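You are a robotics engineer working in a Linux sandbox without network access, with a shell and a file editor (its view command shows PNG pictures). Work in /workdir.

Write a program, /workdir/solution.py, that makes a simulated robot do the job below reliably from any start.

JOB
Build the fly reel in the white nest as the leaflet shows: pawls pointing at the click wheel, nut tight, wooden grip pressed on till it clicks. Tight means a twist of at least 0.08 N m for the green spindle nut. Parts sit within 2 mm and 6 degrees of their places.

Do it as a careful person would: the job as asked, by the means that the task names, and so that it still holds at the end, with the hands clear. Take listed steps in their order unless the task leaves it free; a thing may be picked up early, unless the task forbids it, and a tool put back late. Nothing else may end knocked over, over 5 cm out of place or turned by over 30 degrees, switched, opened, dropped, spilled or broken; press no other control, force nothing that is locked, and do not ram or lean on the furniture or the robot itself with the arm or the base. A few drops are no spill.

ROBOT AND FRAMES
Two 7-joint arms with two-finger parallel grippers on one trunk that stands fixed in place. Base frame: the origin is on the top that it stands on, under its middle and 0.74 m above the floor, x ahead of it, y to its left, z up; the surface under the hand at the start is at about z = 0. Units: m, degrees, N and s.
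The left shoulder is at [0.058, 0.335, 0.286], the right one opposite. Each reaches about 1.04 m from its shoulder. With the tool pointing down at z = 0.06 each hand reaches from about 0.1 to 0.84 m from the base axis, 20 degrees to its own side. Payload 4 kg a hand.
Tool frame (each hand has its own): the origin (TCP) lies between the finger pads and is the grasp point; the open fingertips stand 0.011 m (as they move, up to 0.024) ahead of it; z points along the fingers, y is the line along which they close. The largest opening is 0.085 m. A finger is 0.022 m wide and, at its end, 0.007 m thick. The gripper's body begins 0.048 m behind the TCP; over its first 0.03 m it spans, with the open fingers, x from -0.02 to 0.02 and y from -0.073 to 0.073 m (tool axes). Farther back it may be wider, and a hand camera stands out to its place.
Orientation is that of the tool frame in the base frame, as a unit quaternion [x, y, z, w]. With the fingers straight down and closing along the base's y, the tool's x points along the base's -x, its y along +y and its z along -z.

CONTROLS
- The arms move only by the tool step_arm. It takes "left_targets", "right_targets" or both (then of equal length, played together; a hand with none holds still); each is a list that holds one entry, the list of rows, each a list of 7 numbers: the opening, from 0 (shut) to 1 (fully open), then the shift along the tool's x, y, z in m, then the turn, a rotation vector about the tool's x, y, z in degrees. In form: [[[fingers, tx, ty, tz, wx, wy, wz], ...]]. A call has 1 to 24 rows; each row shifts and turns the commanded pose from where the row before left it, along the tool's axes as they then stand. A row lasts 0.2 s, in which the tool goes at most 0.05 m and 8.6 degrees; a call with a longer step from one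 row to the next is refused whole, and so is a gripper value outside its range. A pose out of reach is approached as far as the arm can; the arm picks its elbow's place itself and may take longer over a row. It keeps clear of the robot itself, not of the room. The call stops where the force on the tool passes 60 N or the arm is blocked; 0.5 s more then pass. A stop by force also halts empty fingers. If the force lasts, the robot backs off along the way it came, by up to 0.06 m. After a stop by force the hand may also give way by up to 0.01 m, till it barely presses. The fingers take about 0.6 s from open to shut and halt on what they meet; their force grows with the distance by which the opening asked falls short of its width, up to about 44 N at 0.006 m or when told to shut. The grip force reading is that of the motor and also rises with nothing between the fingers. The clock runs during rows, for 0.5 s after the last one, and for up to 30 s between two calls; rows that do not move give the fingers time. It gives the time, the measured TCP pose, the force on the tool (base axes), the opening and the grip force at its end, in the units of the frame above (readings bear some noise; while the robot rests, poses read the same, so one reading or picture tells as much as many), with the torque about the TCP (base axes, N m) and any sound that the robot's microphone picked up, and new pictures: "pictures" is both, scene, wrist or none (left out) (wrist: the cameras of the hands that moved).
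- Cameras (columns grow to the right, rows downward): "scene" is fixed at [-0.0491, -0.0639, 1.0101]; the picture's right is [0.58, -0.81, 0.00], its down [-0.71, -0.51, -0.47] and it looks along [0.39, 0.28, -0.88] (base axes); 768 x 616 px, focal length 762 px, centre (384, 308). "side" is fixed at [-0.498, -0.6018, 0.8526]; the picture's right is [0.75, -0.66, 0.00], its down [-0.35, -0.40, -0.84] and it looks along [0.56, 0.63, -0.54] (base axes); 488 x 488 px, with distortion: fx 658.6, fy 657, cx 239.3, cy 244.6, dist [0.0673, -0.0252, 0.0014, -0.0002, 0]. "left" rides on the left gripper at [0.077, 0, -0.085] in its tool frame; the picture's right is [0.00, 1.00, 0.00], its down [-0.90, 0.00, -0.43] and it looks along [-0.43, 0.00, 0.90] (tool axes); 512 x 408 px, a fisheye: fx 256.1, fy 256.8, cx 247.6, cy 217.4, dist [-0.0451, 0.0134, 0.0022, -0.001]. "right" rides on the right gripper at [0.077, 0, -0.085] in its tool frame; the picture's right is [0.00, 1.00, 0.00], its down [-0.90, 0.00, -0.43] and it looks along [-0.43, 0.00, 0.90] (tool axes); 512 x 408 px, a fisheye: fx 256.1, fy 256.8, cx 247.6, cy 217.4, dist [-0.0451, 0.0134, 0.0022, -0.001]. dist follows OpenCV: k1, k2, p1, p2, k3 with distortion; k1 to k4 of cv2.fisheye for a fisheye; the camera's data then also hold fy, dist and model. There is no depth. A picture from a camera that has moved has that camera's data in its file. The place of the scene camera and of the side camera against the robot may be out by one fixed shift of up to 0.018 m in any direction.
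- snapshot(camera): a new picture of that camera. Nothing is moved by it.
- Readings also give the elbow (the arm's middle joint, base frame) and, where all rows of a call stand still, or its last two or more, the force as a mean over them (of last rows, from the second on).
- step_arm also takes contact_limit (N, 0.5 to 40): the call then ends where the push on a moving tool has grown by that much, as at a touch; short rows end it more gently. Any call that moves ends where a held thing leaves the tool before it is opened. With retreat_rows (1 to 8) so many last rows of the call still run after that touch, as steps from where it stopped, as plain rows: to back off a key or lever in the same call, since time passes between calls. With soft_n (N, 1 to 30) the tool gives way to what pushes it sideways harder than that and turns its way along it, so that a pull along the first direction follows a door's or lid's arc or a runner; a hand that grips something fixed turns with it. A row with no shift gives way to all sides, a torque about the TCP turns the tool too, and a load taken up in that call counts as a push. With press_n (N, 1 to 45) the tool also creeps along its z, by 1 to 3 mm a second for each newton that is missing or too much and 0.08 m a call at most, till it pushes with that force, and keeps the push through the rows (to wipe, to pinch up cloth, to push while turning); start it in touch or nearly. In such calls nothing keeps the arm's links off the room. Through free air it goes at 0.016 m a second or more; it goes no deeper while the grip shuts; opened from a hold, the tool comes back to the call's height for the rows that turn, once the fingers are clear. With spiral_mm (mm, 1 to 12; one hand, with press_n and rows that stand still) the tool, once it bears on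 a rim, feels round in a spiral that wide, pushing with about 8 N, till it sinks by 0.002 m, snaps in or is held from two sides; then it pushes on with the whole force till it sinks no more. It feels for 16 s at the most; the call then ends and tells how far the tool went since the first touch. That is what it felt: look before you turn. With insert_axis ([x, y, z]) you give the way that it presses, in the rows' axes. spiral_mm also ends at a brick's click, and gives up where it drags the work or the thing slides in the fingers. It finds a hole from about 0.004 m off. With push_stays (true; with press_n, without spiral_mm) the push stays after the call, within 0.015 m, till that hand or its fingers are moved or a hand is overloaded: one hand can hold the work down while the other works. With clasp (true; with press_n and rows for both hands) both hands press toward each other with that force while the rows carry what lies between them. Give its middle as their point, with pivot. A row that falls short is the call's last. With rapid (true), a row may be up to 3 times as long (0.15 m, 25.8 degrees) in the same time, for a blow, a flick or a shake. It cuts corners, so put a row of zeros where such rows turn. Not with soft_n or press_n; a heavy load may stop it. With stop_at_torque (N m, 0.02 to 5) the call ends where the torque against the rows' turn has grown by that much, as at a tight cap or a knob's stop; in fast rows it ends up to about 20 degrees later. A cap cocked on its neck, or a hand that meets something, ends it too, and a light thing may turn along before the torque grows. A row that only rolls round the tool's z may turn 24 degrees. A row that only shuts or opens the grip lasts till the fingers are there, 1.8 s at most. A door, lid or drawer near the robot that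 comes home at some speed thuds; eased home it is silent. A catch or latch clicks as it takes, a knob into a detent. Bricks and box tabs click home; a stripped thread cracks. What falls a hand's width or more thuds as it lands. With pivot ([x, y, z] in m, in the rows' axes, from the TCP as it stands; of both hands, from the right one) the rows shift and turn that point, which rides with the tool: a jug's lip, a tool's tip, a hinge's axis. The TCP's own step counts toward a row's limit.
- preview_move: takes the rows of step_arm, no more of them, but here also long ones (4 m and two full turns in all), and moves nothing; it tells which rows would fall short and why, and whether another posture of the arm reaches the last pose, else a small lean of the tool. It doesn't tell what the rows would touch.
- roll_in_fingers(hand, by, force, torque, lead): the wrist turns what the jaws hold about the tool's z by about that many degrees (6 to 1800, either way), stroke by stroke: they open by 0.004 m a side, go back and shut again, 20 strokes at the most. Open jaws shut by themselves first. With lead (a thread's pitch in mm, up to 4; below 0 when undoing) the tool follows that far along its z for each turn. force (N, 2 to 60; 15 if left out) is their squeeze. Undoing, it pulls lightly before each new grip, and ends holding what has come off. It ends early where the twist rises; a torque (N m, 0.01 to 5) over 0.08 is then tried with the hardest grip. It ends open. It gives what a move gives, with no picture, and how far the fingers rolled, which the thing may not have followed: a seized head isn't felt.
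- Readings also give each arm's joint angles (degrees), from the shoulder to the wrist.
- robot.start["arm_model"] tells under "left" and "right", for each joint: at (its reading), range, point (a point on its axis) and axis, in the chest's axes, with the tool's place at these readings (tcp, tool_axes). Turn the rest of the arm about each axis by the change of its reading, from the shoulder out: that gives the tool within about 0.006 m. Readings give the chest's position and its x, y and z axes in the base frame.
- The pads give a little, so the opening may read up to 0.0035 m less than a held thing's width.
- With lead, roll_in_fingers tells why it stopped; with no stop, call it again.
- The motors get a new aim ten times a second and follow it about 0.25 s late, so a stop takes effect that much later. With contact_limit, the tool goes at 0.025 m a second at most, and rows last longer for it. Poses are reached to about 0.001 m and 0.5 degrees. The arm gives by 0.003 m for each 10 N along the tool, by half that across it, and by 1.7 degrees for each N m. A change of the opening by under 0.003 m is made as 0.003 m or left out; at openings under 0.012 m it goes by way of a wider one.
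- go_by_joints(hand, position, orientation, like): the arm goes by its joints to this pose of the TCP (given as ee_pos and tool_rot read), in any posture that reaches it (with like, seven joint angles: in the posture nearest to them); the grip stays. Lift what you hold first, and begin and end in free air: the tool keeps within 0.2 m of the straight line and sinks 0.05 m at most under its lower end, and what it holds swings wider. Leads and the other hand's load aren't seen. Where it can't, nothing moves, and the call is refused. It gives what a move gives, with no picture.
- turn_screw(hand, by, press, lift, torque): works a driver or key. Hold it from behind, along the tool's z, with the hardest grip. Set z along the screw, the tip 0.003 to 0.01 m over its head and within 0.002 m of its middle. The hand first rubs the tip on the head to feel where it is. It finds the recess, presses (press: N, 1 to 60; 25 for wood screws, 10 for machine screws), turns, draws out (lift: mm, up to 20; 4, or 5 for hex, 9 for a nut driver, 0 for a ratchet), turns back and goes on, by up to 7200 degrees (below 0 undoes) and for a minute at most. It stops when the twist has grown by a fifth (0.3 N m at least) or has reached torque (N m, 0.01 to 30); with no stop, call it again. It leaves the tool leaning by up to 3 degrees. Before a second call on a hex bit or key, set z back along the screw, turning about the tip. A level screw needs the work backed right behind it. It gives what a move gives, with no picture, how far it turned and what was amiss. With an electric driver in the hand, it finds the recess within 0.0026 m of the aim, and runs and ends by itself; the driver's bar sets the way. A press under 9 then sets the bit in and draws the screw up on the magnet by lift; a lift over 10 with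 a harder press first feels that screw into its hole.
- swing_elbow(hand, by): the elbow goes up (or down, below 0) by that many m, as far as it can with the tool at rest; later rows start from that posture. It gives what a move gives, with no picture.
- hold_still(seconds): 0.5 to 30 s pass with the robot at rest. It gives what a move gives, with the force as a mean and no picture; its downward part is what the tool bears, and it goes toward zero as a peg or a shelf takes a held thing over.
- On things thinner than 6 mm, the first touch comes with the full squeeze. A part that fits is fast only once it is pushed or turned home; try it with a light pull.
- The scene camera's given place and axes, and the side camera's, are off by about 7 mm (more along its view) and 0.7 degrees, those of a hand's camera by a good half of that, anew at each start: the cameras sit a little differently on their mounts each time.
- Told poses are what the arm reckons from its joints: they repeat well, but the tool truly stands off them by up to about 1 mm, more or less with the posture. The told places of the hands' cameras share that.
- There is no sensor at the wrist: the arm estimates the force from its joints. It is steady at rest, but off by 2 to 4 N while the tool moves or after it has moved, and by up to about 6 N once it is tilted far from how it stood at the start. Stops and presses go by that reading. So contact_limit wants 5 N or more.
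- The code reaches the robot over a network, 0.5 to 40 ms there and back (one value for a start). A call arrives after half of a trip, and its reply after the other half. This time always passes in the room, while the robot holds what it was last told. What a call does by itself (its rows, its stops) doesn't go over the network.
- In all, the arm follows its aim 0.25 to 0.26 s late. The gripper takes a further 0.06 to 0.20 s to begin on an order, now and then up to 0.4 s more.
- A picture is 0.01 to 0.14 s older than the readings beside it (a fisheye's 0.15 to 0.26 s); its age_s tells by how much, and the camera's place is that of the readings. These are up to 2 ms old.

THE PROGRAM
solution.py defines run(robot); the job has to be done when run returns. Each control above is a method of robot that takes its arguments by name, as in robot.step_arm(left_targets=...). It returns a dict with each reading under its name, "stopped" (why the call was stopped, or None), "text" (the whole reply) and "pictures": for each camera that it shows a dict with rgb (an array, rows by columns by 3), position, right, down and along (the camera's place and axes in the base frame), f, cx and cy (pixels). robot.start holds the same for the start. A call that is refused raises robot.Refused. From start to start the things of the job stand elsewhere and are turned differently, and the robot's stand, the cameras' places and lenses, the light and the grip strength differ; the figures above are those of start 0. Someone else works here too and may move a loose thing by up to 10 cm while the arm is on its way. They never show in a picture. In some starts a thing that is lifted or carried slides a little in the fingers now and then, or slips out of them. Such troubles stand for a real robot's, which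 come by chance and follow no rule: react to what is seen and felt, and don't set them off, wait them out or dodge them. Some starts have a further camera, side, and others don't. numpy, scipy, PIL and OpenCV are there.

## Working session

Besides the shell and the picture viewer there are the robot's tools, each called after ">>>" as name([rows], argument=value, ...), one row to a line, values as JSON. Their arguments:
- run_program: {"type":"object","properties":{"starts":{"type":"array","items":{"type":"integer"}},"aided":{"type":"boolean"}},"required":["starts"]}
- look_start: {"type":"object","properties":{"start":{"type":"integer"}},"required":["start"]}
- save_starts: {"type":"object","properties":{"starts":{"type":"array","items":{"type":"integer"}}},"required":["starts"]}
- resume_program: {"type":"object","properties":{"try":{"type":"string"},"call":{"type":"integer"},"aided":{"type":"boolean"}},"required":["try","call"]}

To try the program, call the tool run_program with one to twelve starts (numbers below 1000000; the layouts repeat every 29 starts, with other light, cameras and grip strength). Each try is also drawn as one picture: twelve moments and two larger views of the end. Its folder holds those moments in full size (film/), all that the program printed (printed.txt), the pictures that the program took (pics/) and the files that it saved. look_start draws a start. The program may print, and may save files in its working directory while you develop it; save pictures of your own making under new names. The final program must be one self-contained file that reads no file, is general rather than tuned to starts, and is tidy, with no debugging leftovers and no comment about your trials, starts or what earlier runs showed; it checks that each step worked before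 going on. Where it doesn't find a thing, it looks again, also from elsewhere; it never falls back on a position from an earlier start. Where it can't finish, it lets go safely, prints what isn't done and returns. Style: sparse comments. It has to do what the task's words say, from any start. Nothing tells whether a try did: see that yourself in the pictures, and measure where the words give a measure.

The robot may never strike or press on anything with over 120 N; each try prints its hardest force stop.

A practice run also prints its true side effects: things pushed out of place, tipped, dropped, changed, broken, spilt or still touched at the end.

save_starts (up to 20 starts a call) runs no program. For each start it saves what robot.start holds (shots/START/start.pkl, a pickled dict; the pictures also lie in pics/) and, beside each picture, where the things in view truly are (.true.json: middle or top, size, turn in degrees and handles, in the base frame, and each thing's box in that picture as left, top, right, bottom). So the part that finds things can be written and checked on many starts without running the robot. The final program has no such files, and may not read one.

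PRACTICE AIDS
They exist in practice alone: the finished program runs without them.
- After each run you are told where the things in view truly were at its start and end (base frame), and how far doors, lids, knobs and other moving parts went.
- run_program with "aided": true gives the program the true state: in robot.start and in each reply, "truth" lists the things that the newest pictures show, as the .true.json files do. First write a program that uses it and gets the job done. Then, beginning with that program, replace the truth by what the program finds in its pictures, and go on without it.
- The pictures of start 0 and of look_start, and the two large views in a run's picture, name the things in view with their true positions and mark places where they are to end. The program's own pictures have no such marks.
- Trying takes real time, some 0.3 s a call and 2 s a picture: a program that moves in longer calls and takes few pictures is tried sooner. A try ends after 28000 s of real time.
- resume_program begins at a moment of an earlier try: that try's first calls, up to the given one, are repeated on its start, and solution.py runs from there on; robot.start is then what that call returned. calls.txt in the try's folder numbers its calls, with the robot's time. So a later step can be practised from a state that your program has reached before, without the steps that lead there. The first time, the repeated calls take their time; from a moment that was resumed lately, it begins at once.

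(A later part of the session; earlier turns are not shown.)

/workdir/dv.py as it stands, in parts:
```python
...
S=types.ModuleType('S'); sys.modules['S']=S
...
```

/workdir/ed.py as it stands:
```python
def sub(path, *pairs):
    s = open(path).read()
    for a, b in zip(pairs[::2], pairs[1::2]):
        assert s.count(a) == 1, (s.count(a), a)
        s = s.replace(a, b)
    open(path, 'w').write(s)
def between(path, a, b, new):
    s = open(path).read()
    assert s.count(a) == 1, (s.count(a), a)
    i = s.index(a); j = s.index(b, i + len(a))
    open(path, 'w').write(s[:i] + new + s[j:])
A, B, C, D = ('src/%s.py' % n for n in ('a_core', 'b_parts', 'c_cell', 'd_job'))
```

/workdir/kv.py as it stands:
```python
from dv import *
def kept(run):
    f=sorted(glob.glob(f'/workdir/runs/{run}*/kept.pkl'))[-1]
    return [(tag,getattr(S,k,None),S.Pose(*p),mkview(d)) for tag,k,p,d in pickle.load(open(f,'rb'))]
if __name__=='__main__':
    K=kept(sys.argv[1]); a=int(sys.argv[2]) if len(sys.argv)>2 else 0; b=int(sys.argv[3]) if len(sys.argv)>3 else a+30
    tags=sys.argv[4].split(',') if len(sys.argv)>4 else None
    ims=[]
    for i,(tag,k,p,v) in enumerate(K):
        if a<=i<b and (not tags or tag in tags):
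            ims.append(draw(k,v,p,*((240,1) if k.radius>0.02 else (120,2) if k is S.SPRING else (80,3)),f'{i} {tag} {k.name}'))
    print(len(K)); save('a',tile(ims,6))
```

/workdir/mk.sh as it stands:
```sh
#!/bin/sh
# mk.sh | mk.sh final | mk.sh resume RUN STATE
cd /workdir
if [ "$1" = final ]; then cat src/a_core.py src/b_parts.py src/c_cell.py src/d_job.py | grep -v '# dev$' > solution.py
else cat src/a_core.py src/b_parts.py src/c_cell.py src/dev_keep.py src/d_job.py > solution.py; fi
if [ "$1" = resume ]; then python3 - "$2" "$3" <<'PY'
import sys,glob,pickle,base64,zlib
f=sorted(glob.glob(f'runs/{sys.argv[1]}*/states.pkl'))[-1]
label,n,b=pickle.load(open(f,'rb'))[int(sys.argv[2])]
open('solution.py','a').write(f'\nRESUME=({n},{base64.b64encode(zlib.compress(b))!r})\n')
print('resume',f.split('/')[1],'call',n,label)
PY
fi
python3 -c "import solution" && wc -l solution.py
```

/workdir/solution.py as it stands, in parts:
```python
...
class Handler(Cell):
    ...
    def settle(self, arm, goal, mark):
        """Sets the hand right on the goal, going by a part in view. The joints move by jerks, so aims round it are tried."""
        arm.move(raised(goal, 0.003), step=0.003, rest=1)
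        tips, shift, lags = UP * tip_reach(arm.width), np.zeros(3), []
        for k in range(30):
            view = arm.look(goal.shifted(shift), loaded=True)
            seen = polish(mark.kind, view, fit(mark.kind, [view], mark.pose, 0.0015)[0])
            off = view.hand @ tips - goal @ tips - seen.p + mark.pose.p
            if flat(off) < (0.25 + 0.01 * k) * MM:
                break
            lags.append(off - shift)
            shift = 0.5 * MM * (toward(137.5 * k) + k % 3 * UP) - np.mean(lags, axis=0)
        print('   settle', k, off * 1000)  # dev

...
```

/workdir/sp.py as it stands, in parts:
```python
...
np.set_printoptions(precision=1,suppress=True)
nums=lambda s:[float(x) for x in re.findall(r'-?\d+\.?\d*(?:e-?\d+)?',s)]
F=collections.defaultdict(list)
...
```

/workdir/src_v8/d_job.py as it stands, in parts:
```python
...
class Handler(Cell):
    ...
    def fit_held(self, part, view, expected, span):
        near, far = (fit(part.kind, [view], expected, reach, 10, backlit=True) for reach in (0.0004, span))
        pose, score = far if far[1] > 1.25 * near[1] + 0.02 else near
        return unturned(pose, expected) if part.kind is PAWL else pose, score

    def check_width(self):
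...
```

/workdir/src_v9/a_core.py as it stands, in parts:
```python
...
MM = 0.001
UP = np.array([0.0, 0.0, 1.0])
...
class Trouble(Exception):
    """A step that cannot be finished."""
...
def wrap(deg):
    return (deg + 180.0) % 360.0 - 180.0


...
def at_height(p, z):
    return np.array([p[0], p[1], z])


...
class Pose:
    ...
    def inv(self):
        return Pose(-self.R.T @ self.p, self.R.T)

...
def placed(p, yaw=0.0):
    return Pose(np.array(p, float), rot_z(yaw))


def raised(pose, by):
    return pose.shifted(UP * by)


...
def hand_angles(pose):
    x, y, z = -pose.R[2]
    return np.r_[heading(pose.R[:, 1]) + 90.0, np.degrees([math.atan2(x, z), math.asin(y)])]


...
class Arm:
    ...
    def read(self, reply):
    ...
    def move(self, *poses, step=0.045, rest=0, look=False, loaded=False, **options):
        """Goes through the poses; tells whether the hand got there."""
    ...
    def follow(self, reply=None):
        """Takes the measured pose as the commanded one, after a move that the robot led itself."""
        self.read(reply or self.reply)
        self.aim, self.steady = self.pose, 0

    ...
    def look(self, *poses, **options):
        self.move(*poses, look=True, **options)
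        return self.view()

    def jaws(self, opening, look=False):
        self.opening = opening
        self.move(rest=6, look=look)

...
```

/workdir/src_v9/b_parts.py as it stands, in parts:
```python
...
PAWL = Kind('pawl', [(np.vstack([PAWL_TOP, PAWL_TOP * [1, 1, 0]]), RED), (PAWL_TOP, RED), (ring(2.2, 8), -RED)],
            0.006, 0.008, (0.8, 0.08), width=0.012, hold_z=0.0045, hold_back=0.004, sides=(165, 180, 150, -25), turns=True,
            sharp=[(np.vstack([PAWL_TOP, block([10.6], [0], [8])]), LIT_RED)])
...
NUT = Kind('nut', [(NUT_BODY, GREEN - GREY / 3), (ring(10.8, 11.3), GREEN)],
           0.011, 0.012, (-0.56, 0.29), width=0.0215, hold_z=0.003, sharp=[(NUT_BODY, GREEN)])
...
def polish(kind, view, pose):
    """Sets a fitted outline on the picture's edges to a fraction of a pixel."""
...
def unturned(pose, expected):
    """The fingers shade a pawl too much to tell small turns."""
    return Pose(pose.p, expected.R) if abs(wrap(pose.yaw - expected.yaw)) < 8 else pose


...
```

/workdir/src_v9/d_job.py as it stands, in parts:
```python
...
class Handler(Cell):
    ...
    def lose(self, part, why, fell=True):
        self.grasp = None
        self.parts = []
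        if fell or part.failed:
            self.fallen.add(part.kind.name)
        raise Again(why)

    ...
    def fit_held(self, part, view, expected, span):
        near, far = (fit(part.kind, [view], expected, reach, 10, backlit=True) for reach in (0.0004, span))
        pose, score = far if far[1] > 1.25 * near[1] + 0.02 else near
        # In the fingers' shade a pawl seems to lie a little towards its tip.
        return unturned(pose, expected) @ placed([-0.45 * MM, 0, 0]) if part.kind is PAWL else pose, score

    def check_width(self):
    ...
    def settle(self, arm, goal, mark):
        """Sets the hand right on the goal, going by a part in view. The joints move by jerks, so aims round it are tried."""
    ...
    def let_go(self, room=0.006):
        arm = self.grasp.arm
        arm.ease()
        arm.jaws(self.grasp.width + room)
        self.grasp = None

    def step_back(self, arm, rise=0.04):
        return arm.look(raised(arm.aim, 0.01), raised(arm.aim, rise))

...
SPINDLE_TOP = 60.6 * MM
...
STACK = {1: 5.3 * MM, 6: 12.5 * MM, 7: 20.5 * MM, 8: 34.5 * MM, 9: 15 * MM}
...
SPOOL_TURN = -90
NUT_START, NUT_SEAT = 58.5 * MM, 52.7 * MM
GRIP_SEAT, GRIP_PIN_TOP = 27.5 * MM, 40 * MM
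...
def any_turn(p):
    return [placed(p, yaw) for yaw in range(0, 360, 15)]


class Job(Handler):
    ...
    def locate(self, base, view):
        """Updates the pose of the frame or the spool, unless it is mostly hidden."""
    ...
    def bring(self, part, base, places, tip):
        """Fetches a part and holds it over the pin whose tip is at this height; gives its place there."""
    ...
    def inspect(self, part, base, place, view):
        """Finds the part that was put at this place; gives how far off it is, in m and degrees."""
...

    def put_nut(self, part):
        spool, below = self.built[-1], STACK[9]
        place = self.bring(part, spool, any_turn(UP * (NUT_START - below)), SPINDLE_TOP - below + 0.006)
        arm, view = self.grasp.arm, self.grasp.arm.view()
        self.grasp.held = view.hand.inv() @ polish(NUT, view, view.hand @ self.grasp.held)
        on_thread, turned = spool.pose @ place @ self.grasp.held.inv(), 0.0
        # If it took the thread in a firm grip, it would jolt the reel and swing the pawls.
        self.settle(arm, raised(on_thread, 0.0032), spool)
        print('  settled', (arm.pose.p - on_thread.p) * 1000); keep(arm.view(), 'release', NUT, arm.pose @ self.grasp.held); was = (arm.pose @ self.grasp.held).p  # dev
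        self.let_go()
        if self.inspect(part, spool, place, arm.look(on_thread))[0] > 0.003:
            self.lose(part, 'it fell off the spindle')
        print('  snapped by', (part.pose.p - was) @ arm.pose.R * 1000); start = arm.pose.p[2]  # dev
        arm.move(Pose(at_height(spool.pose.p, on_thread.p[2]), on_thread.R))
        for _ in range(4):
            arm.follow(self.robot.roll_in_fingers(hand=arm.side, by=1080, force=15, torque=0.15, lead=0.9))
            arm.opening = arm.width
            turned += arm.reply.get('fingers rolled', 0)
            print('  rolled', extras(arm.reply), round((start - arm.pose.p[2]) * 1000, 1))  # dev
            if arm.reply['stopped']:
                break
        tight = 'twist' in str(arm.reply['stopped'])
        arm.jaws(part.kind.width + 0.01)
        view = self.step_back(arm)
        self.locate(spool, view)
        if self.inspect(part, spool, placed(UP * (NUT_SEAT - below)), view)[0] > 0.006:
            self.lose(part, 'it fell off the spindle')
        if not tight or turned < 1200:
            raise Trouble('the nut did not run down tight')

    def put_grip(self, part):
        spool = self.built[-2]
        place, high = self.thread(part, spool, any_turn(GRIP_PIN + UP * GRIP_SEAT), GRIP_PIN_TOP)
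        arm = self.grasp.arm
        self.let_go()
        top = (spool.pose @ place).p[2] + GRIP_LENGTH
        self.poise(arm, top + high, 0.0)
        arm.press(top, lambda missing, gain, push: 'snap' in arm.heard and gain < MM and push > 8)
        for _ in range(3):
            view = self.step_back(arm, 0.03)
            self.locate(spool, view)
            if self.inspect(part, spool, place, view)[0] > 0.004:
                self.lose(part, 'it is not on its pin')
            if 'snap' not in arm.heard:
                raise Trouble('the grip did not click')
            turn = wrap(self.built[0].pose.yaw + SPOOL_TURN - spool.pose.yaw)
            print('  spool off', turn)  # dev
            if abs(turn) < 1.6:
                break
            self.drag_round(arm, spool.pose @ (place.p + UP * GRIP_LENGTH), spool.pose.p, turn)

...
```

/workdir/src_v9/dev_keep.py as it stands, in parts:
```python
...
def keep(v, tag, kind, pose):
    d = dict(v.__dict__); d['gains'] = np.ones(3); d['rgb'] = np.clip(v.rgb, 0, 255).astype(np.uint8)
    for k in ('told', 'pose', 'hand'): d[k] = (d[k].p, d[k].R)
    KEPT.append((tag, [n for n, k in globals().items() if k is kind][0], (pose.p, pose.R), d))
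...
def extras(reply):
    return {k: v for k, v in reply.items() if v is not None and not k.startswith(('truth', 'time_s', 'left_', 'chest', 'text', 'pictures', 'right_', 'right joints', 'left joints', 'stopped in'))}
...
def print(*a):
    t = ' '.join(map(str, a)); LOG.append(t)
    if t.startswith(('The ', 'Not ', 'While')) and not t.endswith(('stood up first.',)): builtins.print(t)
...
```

```bash
cd /workdir && python3 - <<'EOF'
from ed import *
sub(D, """        # In the fingers' shade a pawl seems to lie a little towards its tip.
        return unturned(pose, expected) @ placed([-0.45 * MM, 0, 0]) if part.kind is PAWL else pose, score
""", """        return unturned(pose, expected) if part.kind is PAWL else pose, score
""")
between(D, "    def put_nut(self, part):", "    def put_grip", '''    def run_down(self, arm, on_thread):
        """Rolls the nut down the thread, following it; tells whether it came up tight after the whole way."""
        turned = 0.0
        for _ in range(10):
            sunk = min(turned / 360 * PITCH, NUT_START - NUT_SEAT)
            arm.move(raised(on_thread, -sunk), step=0.003, contact_limit=12)
            was = arm.pose.p[2]  # dev
            reply = self.robot.roll_in_fingers(hand=arm.side, by=600, force=15, torque=0.15, lead=PITCH / MM)
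            arm.follow(reply)
            print('  rolled', extras(arm.reply), round((was - arm.pose.p[2]) * 1000, 1), np.round(hand_angles(arm.pose) - hand_angles(on_thread)), arm.width)  # dev
            arm.jaws(NUT.width + 0.01)
            turned += reply.get('fingers rolled', 0)
            if 'twist' in str(reply['stopped']):
                return turned > 1200
        return False

    def put_nut(self, part):
        spool, below = self.built[-1], STACK[9]
        place = self.bring(part, spool, any_turn(UP * (NUT_START - below)), SPINDLE_TOP - below + 0.006)
        arm, view = self.grasp.arm, self.grasp.arm.view()
        self.grasp.held = view.hand.inv() @ polish(NUT, view, view.hand @ self.grasp.held)
        on_thread = spool.pose @ place @ self.grasp.held.inv()
        # If it took the thread in a firm grip, it would jolt the reel and swing the pawls.
        self.settle(arm, raised(on_thread, 0.0032), spool)
        print('  settled', (arm.pose.p - on_thread.p) * 1000); keep(arm.view(), 'release', NUT, arm.pose @ self.grasp.held); was = (arm.pose @ self.grasp.held).p  # dev
        self.let_go()
        if self.inspect(part, spool, place, arm.look(on_thread))[0] > 0.003:
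            self.lose(part, 'it fell off the spindle')
        print('  snapped by', (part.pose.p - was) @ arm.pose.R * 1000)  # dev
        tight = self.run_down(arm, Pose(at_height(spool.pose.p, on_thread.p[2]), on_thread.R))
        view = self.step_back(arm)
        self.locate(spool, view)
        if self.inspect(part, spool, placed(UP * (NUT_SEAT - below)), view)[0] > 0.006:
            self.lose(part, 'it fell off the spindle')
        if not tight:
            raise Trouble('the nut did not run down tight')

''')
sub(D, "NUT_START, NUT_SEAT = 58.5 * MM, 52.7 * MM", "NUT_START, NUT_SEAT, PITCH = 58.5 * MM, 52.7 * MM, 0.9 * MM")
EOF
grep -h rolled runs/081_start116/log.txt | tail -1; ./mk.sh resume 081_start117 14
```

```text
  rolled {'stopped': 'the twist at the wrist rose to the torque asked for', 'fingers rolled': 277.0, 'strokes': 4} 5.2
resume 081_start117 call 305 nut
1805 solution.py
```

>>> resume_program(try="081_start117", call=305, aided=true)

```text
start 117: the program ran to its end; ended at 932 s after 71 calls; force stops 0; side effects: none; picture: runs/082_start117/film.png
truly, at the start (base frame, m): fly reel frame middle [0.269, 0.369, 0.031], turned 71.0 degrees; bronze click wheel middle [0.222, 0.174, 0.004], turned -87.0 degrees; red pawl middle [0.32, -0.036, 0.004], turned -95.0 degrees; pawl spring middle [0.206, 0.108, 0.004], turned -128.0 degrees; small spool bearing middle [0.161, 0.282, 0.004], turned -158.0 degrees; red pawl middle [0.289, -0.09, 0.004], turned 51.0 degrees; pawl spring middle [0.093, -0.018, 0.004], turned -69.0 degrees; small spool bearing middle [0.386, 0.307, 0.004], turned 20.0 degrees; brass bearing spacer middle [0.074, 0.068, 0.007], turned -4.0 degrees; fly reel spool middle [0.412, -0.021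, 0.02], turned -14.0 degrees; green spindle nut middle [0.166, 0.179, 0.007], turned -112.0 degrees; wooden grip middle [0.261, 0.031, 0.007], turned -175.0 degrees; care kit case middle [0.327, 0.679, 0.012], turned -94.0 degrees; care kit leaflet middle [0.588, 0.707, 0.133], turned -94.0 degrees; fly reel leaflet middle [0.613, 0.218, 0.133], turned -92.0 degrees; knurled rotor nut middle [0.358, -0.185, 0.007], turned -94.0 degrees
truly, at the end (base frame, m): fly reel frame middle [0.347, 0.162, 0.037], turned -93.0 degrees; bronze click wheel middle [0.339, 0.162, 0.015], turned -105.0 degrees; red pawl middle [0.34, 0.183, 0.014], turned 94.0 degrees; pawl spring middle [0.333, 0.132, 0.014], turned -94.0 degrees; small spool bearing middle [0.339, 0.162, 0.045], turned -175.0 degrees; red pawl middle [0.338, 0.142, 0.014], turned -97.0 degrees; pawl spring middle [0.344, 0.193, 0.014], turned 88.0 degrees; small spool bearing middle [0.339, 0.162, 0.023], turned -16.0 degrees; brass bearing spacer middle [0.339, 0.163, 0.034], turned 52.0 degrees; fly reel spool middle [0.339, 0.162, 0.041], turned -92.0 degrees; green spindle nut middle [0.339, 0.162, 0.066], turned 107.0 degrees; wooden grip middle [0.338, 0.124, 0.061], turned 176.0 degrees; gear brush middle [0.154, 0.867, 0.045], turned -94.0 degrees; orange wax stick middle [0.225, 0.883, 0.028], turned -94.0 degrees; white oiler middle [0.141, 0.665, 0.04], turned -94.0 degrees; bearing tube middle [0.138, 0.612, 0.029], turned -94.0 degrees
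The fly reel is built.
The verdict: 11 seen; frame z 0.037 tilt 0 odd: [('red pawl', np.float64(0.6), 7.0, 0), ('red pawl', np.float64(0.8), 4.0, 0)]
```

```bash
cd /workdir && grep -v -E 'preview' runs/082_start117/log.txt | cut -c1-200 | head -70; cat pw.py; python3 pw.py 082
```

```text
== state 0 nut call 305
plan nut right [30. -0. -0.] [11. -0. -0.] [ 0.   -0.   26.96] 22 1.5 [ 35.  28. -26.  64.  12.  90. -53.]
  seen [0.   0.33] 0.0 0.62
  seen [-0.27 -0.27] 0.0 0.63
  down [-0.19  0.9   0.64] False [-0.1 -0.4  0.3]
  closed 0.0211 0.49 [-0.33 -0.23 -0.24] -0.1
  carried 0.0211 0.49 [-0.09 -0.02 -0.  ] 0.0
  base [0.48 0.14] 0.2 0.71
   settle 4 [ 0.18  0.11 -0.01]
  settled [ 0.1  -0.06  3.  ]
  placed [-0.09 -0.81] 3.7 0.65
  snapped by [-0.72  0.55  2.99]
  rolled {'fingers rolled': 600.0, 'strokes': 5} 0.9 [-60.   0.   1.] 0.032
  rolled {'fingers rolled': 600.0, 'strokes': 5} 1.5 [-60.  -0.   1.] 0.0323
  rolled {'fingers rolled': 600.0, 'strokes': 5} -0.7 [-61.   1.   1.] 0.0323
  rolled {'stopped': 'the twist at the wrist rose to the torque asked for', 'fingers rolled': 343.0, 'strokes': 5} 0.7 [-1.  0.  0.] 0.032
  base [ 0.6  -0.51] 0.56 0.79
  placed [0.22 0.28] -5.4 0.58
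== state 1 grip call 340
plan grip right [184. -55.  -0.] [180.  31.  -0.] [21.01 -0.   24.19] 15 5.6 [ 59.  44.  -2.  76.   1.  60. -47.]
  seen [-1.92 -0.3 ] 0.0 0.53
  seen [-0.5   0.25] 0.6 0.46
  down [-0.27  0.16 -0.49] False [ 3.   1.6 -1.5]
  closed 0.0154 0.33 [0.   0.08 0.72] 1.5
  carried 0.0154 0.36 [ 0.23 -0.12 -0.  ] -1.5
  lowered [ 0.09 -0.5   2.7 ] True [-1.3 -2.1  2.4] 
  seen [1.36 0.  ] 0.0 0.47
The grip once more: it had to be stood up first.
== state 2 grip call 353
plan grip right [120.  -0.  -0.] [117.  -0.  -0.] [ 0.   0.  36.2] 15 0.1 [ 64.  37. -18. 121.  74.  43.  37.]
  seen [-1.6  -0.15] 0.0 0.44
  seen [ 0.12 -0.28] 0.0 0.43
  down [ 0.62 -0.1  -0.1 ] False [ 0.1 -0.1  1.5]
  closed 0.0154 0.28 [-0.58  0.85  0.06] -0.1
  carried 0.0154 0.34 [-0.12 -0.    0.  ] -0.0
  base [0.08 0.83] -0.18 0.69
  lowered [ 0.04 -0.09  3.36] True [ 0.7 -0.3  2.9] 
    push 4.0 1.2 [ 0.04 -0.76] [ 1.8 -1.3] 0.0 
    push 10.6 0.8 [ 0.44 -0.46] [ 0.5 -1.6] 0.0 
    push 14.5 -0.3 [ 0.64 -0.36] [ 0.3 -2.3] 0.0 snap
    push 20.6 -0.5 [ 0.74 -0.26] [ 0.4 -4.1] 0.0 snap
  base [0.14 0.23] 1.0 0.61
  placed [-0.32 -0.13] -0.0 0.49
  spool off -1.5784158585158252
The fly reel is built.
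The verdict: 11 seen; frame z 0.037 tilt 0 odd: [('red pawl', np.float64(0.6), 7.0, 0), ('red pawl', np.float64(0.8), 4.0, 0)]
import sys,glob,pickle,numpy as np
wrap=lambda d:(d+180)%360-180
for pat in sys.argv[1:]:
  for f in sorted(glob.glob(f'runs/{pat}*/kept.pkl')):
    out=[];last=None
    for i,(tag,k,p,d) in enumerate(pickle.load(open(f,'rb'))):
        T=d.get('truth') or []
        F=[t for t in T if t['name']=='fly reel frame']
        if not F: continue
        F=F[0]; c=np.array(F['centre'][:2])
        P=sorted([t for t in T if t['name']=='red pawl' and np.linalg.norm(np.array(t['centre'][:2])-c)<0.03 and t['centre'][2]<0.016],key=lambda t:t['centre'][1])
        now={('-' if t['centre'][1]<c[1] else '+'):int(wrap(2*(t['yaw']-F['yaw']))/2) for t in P}
        if now and (last is None or any(s not in last or abs(v-last[s])>1 for s,v in now.items())):
            out.append(f"{i}:{tag[:4]}/{k[:4].lower()} "+','.join(f'{s}{v:+d}'.replace('-+','a').replace('--','a-').replace('++','b').replace('+-','b-') for s,v in now.items())); last={**(last or {}),**now}
        if now: fin=now
    print(f.split('/')[1],' | '.join(out),'END',fin if out else '')
082_start117 0:take/nut a1,b1 | 6:plac/nut a-4,b7 END {'-': -4, '+': 7}
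```

```bash
cd /workdir && cat > t.py <<'EOF'
from kv import *
import re
nums=lambda s:[float(x) for x in re.findall(r'-?\d+\.?\d*(?:e-?\d+)?',s)]
def pw(d):
    T=d.get('truth') or []; F=[t for t in T if t['name']=='fly reel frame'][0]; c=F['centre']
    return {(t['centre'][1]>c[1]):S.wrap(2*(t['yaw']-F['yaw']))/2 for t in T if t['name']=='red pawl'}
out=[]
for f in sorted(sum((glob.glob(f'runs/{r}*/kept.pkl') for r in sys.argv[1:]),[])):
    K=pickle.load(open(f,'rb')); L=open(f.replace('kept.pkl','log.txt')).read().split('\n')
    sn=[l for l in L if 'snapped' in l]; se=[l for l in L if 'settled' in l]
    for n,i in enumerate(i for i,k in enumerate(K) if k[0]=='release'):
        a,b,c,e=pw(K[i-1][3]),pw(K[i][3]),pw(K[i+1][3]),pw(K[-1][3])
        out.append((f,K[i-2:i+4]))
        print(f.split('/')[1],se[n][10:],sn[n][13:] if n<len(sn) else None,[[int(x[s]) if s in x else None for x in (a,b,c,e)] for s in (0,1)])
pickle.dump(out,open('nuts.pkl','wb'))
EOF
python3 t.py 063 065 066 081 082
```

```text
063_start100 [0.56 0.1  3.86] [ 0.56 -0.29  3.86] [[1, 1, 1, 0], [1, 1, 1, 0]]
063_start102 [-0.51 -0.2   3.25] [ 0.1  -0.21  3.25] [[-2, -2, -2, -2], [-1, -1, -1, -1]]
063_start103 [-0.54 -0.18  3.3 ] [-0.35  0.08  3.3 ] [[-1, -1, -1, -2], [0, 0, 0, 0]]
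063_start104 [0.29 0.43 4.6 ] [-0.49 -0.22  4.6 ] [[0, 0, 0, -1], [0, 0, 0, 1]]
063_start105 [ 0.28 -0.07  2.93] [-0.26 -0.33  2.93] [[2, 2, 2, 2], [0, 0, 0, 0]]
063_start106 [ 0.57 -0.03  3.7 ] [ 0.12 -0.31  3.7 ] [[2, 2, 2, 2], [2, 2, 2, 2]]
063_start98 [ 0.06 -0.64  3.8 ] [0.04 0.04 3.8 ] [[-1, -1, -1, 0], [0, 0, 0, 0]]
063_start99 [0.93 0.72 3.54] [ 1.04 -0.41  3.54] [[1, 1, 1, 2], [0, 0, 0, 1]]
065_start107 [-0.08 -0.06  3.55] [-0.11  0.43  3.55] [[2, 2, 2, 2], [1, 1, 1, 0]]
065_start108 [ 0.   -0.21  3.17] [-0.52 -0.19  3.16] [[0, 0, 1, 0], [1, 1, 1, 1]]
065_start109 [-0.   -0.23  3.74] [ 0.85 -0.26  3.74] [[1, 1, 1, 0], [2, 2, 2, 1]]
065_start110 [0.09 0.02 3.84] [0.24 0.08 3.84] [[0, 0, 0, 1], [1, 1, 1, 1]]
065_start111 [0.06 0.   3.98] [-0.32  0.42  3.98] [[4, 4, 4, 4], [0, 0, 0, 0]]
065_start112 [-0.48  0.22  3.11] [-0.06  0.09  3.11] [[0, 0, 0, -2], [2, 2, 2, 2]]
065_start113 [-0.27 -1.08  3.24] [0.85 0.18 3.24] [[0, 0, 0, 1], [-2, -2, -2, -2]]
065_start114 [-0.51  0.01  3.44] [ 0.57 -0.19  3.44] [[1, 1, 1, 0], [2, 2, 2, 2]]
066_start115 [0.27 0.63 3.64] [ 0.18 -0.44  3.64] [[2, 2, 1, 1], [1, 1, 1, 1]]
081_start116 [ 0.93 -0.02  3.55] [ 0.49 -0.15  3.55] [[-2, -2, -2, -2], [0, 0, 0, 0]]
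081_start117 [-0.2  -0.12  3.52] [0.05 0.5  3.51] [[1, 1, 1, 2], [1, 1, 1, 0]]
081_start118 [ 0.18 -0.69  3.41] [ 0.48 -0.23  3.41] [[1, 1, 1, 1], [2, 2, 2, 2]]
081_start119 [0.53 0.15 3.02] [0.61 0.19 3.02] [[-1, -1, -3, -3], [-1, -1, -2, -2]]
081_start120 [0.14 0.22 3.02] [-0.31 -0.64  3.02] [[1, 1, 1, 1], [0, 0, -1, 0]]
081_start121 [-0.17  0.18  2.97] [-0.02  0.12  2.97] [[-1, -1, -1, 0], [1, 1, 1, 1]]
081_start122 [-0.33 -0.12  3.42] [0.36 0.72 3.42] [[0, 0, 0, 0], [-1, -1, -1, -1]]
081_start123 [0.2  0.58 3.92] [ 0.18 -0.05  3.92] [[1, 1, 1, 0], [-1, -1, -1, -1]]
081_start124 [0.03 0.32 4.86] [ 0.14 -0.27  4.86] [[0, 0, 0, 1], [-1, -1, -1, -2]]
081_start125 [-0.28 -0.29  4.18] [ 0.22 -0.24  4.18] [[0, 0, 0, 1], [-1, -1, -1, -1]]
081_start126 [-0.35 -0.02  3.14] [ 0.32 -0.04  3.14] [[-3, -3, -3, -4], [-1, -1, -1, -1]]
081_start127 [ 0.24 -0.22  3.73] [0.19 0.45 3.73] [[0, 0, 0, 0], [-1, -1, -1, 0]]
082_start117 [ 0.1  -0.06  3.  ] [-0.72  0.55  2.99] [[1, 1, -4, -4], [1, 1, 7, 7]]
```

```bash
cd /workdir && python3 - <<'EOF'
from ed import *
sub(D, "raised(on_thread, 0.0032), spool)", "raised(on_thread, 0.0038), spool)", "k % 3 * UP) - np.mean", "k % 3 / 2 * UP) - np.mean")
EOF
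./mk.sh resume 081_start117 14; echo 'ORDER[11:]=[]' >> solution.py
```

```text
resume 081_start117 call 305 nut
1805 solution.py
```

>>> resume_program(try="081_start117", call=305, aided=true)

```text
start 117: the program ran to its end; ended at 900 s after 64 calls; force stops 0; side effects: none; picture: runs/083_start117/film.png
truly, at the start (base frame, m): fly reel frame middle [0.269, 0.369, 0.031], turned 71.0 degrees; bronze click wheel middle [0.222, 0.174, 0.004], turned -87.0 degrees; red pawl middle [0.32, -0.036, 0.004], turned -95.0 degrees; pawl spring middle [0.206, 0.108, 0.004], turned -128.0 degrees; small spool bearing middle [0.161, 0.282, 0.004], turned -158.0 degrees; red pawl middle [0.289, -0.09, 0.004], turned 51.0 degrees; pawl spring middle [0.093, -0.018, 0.004], turned -69.0 degrees; small spool bearing middle [0.386, 0.307, 0.004], turned 20.0 degrees; brass bearing spacer middle [0.074, 0.068, 0.007], turned -4.0 degrees; fly reel spool middle [0.412, -0.021, 0.02], turned -14.0 degrees; green spindle nut middle [0.166, 0.179, 0.007], turned -112.0 degrees; wooden grip middle [0.261, 0.031, 0.007], turned -175.0 degrees; care kit case middle [0.327, 0.679, 0.012], turned -94.0 degrees; care kit leaflet middle [0.588, 0.707, 0.133], turned -94.0 degrees; fly reel leaflet middle [0.613, 0.218, 0.133], turned -92.0 degrees; knurled rotor nut middle [0.358, -0.185, 0.007], turned -94.0 degrees
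truly, at the end (base frame, m): fly reel frame middle [0.347, 0.162, 0.037], turned -93.0 degrees; fly reel spool middle [0.339, 0.163, 0.041], turned -93.0 degrees; green spindle nut middle [0.339, 0.162, 0.066], turned -130.0 degrees; wooden grip middle [0.261, 0.031, 0.007], turned -175.0 degrees; gear brush middle [0.154, 0.867, 0.045], turned -94.0 degrees; orange wax stick middle [0.225, 0.883, 0.028], turned -94.0 degrees; yellow grease jar middle [0.15, 0.808, 0.021], turned -94.0 degrees; green cleaner flask middle [0.157, 0.923, 0.04], turned -94.0 degrees; white oiler middle [0.141, 0.665, 0.04], turned -94.0 degrees; bearing tube middle [0.138, 0.612, 0.029], turned -94.0 degrees; care kit case middle [0.327, 0.679, 0.012], turned -94.0 degrees; purple disc box middle [0.134, 0.556, 0.022], turned -94.0 degrees; care kit leaflet middle [0.588, 0.707, 0.133], turned -94.0 degrees
The fly reel is built.
The verdict: 3 seen; frame z 0.037 tilt 0 odd: [('wooden grip', np.float64(132.0), 0, 86)]
```

```bash
cd /workdir && python3 t.py 083; grep rolled runs/083*/log.txt; ./mk.sh
```

```text
083_start117 [ 0.25 -0.8   5.02] [-0.12 -0.2   5.02] [[None, None, None, None], [None, None, None, None]]
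  rolled {'fingers rolled': 600.0, 'strokes': 5} 1.5 [-60.   0.   1.] 0.0323
  rolled {'fingers rolled': 600.0, 'strokes': 5} 1.7 [-60.   0.   1.] 0.0323
  rolled {'fingers rolled': 600.0, 'strokes': 5} 0.4 [-60.   0.   1.] 0.032
  rolled {'stopped': 'the twist at the wrist rose to the torque asked for', 'fingers rolled': 343.0, 'strokes': 5} 0.6 [-5.  1.  0.] 0.032
1803 solution.py
```

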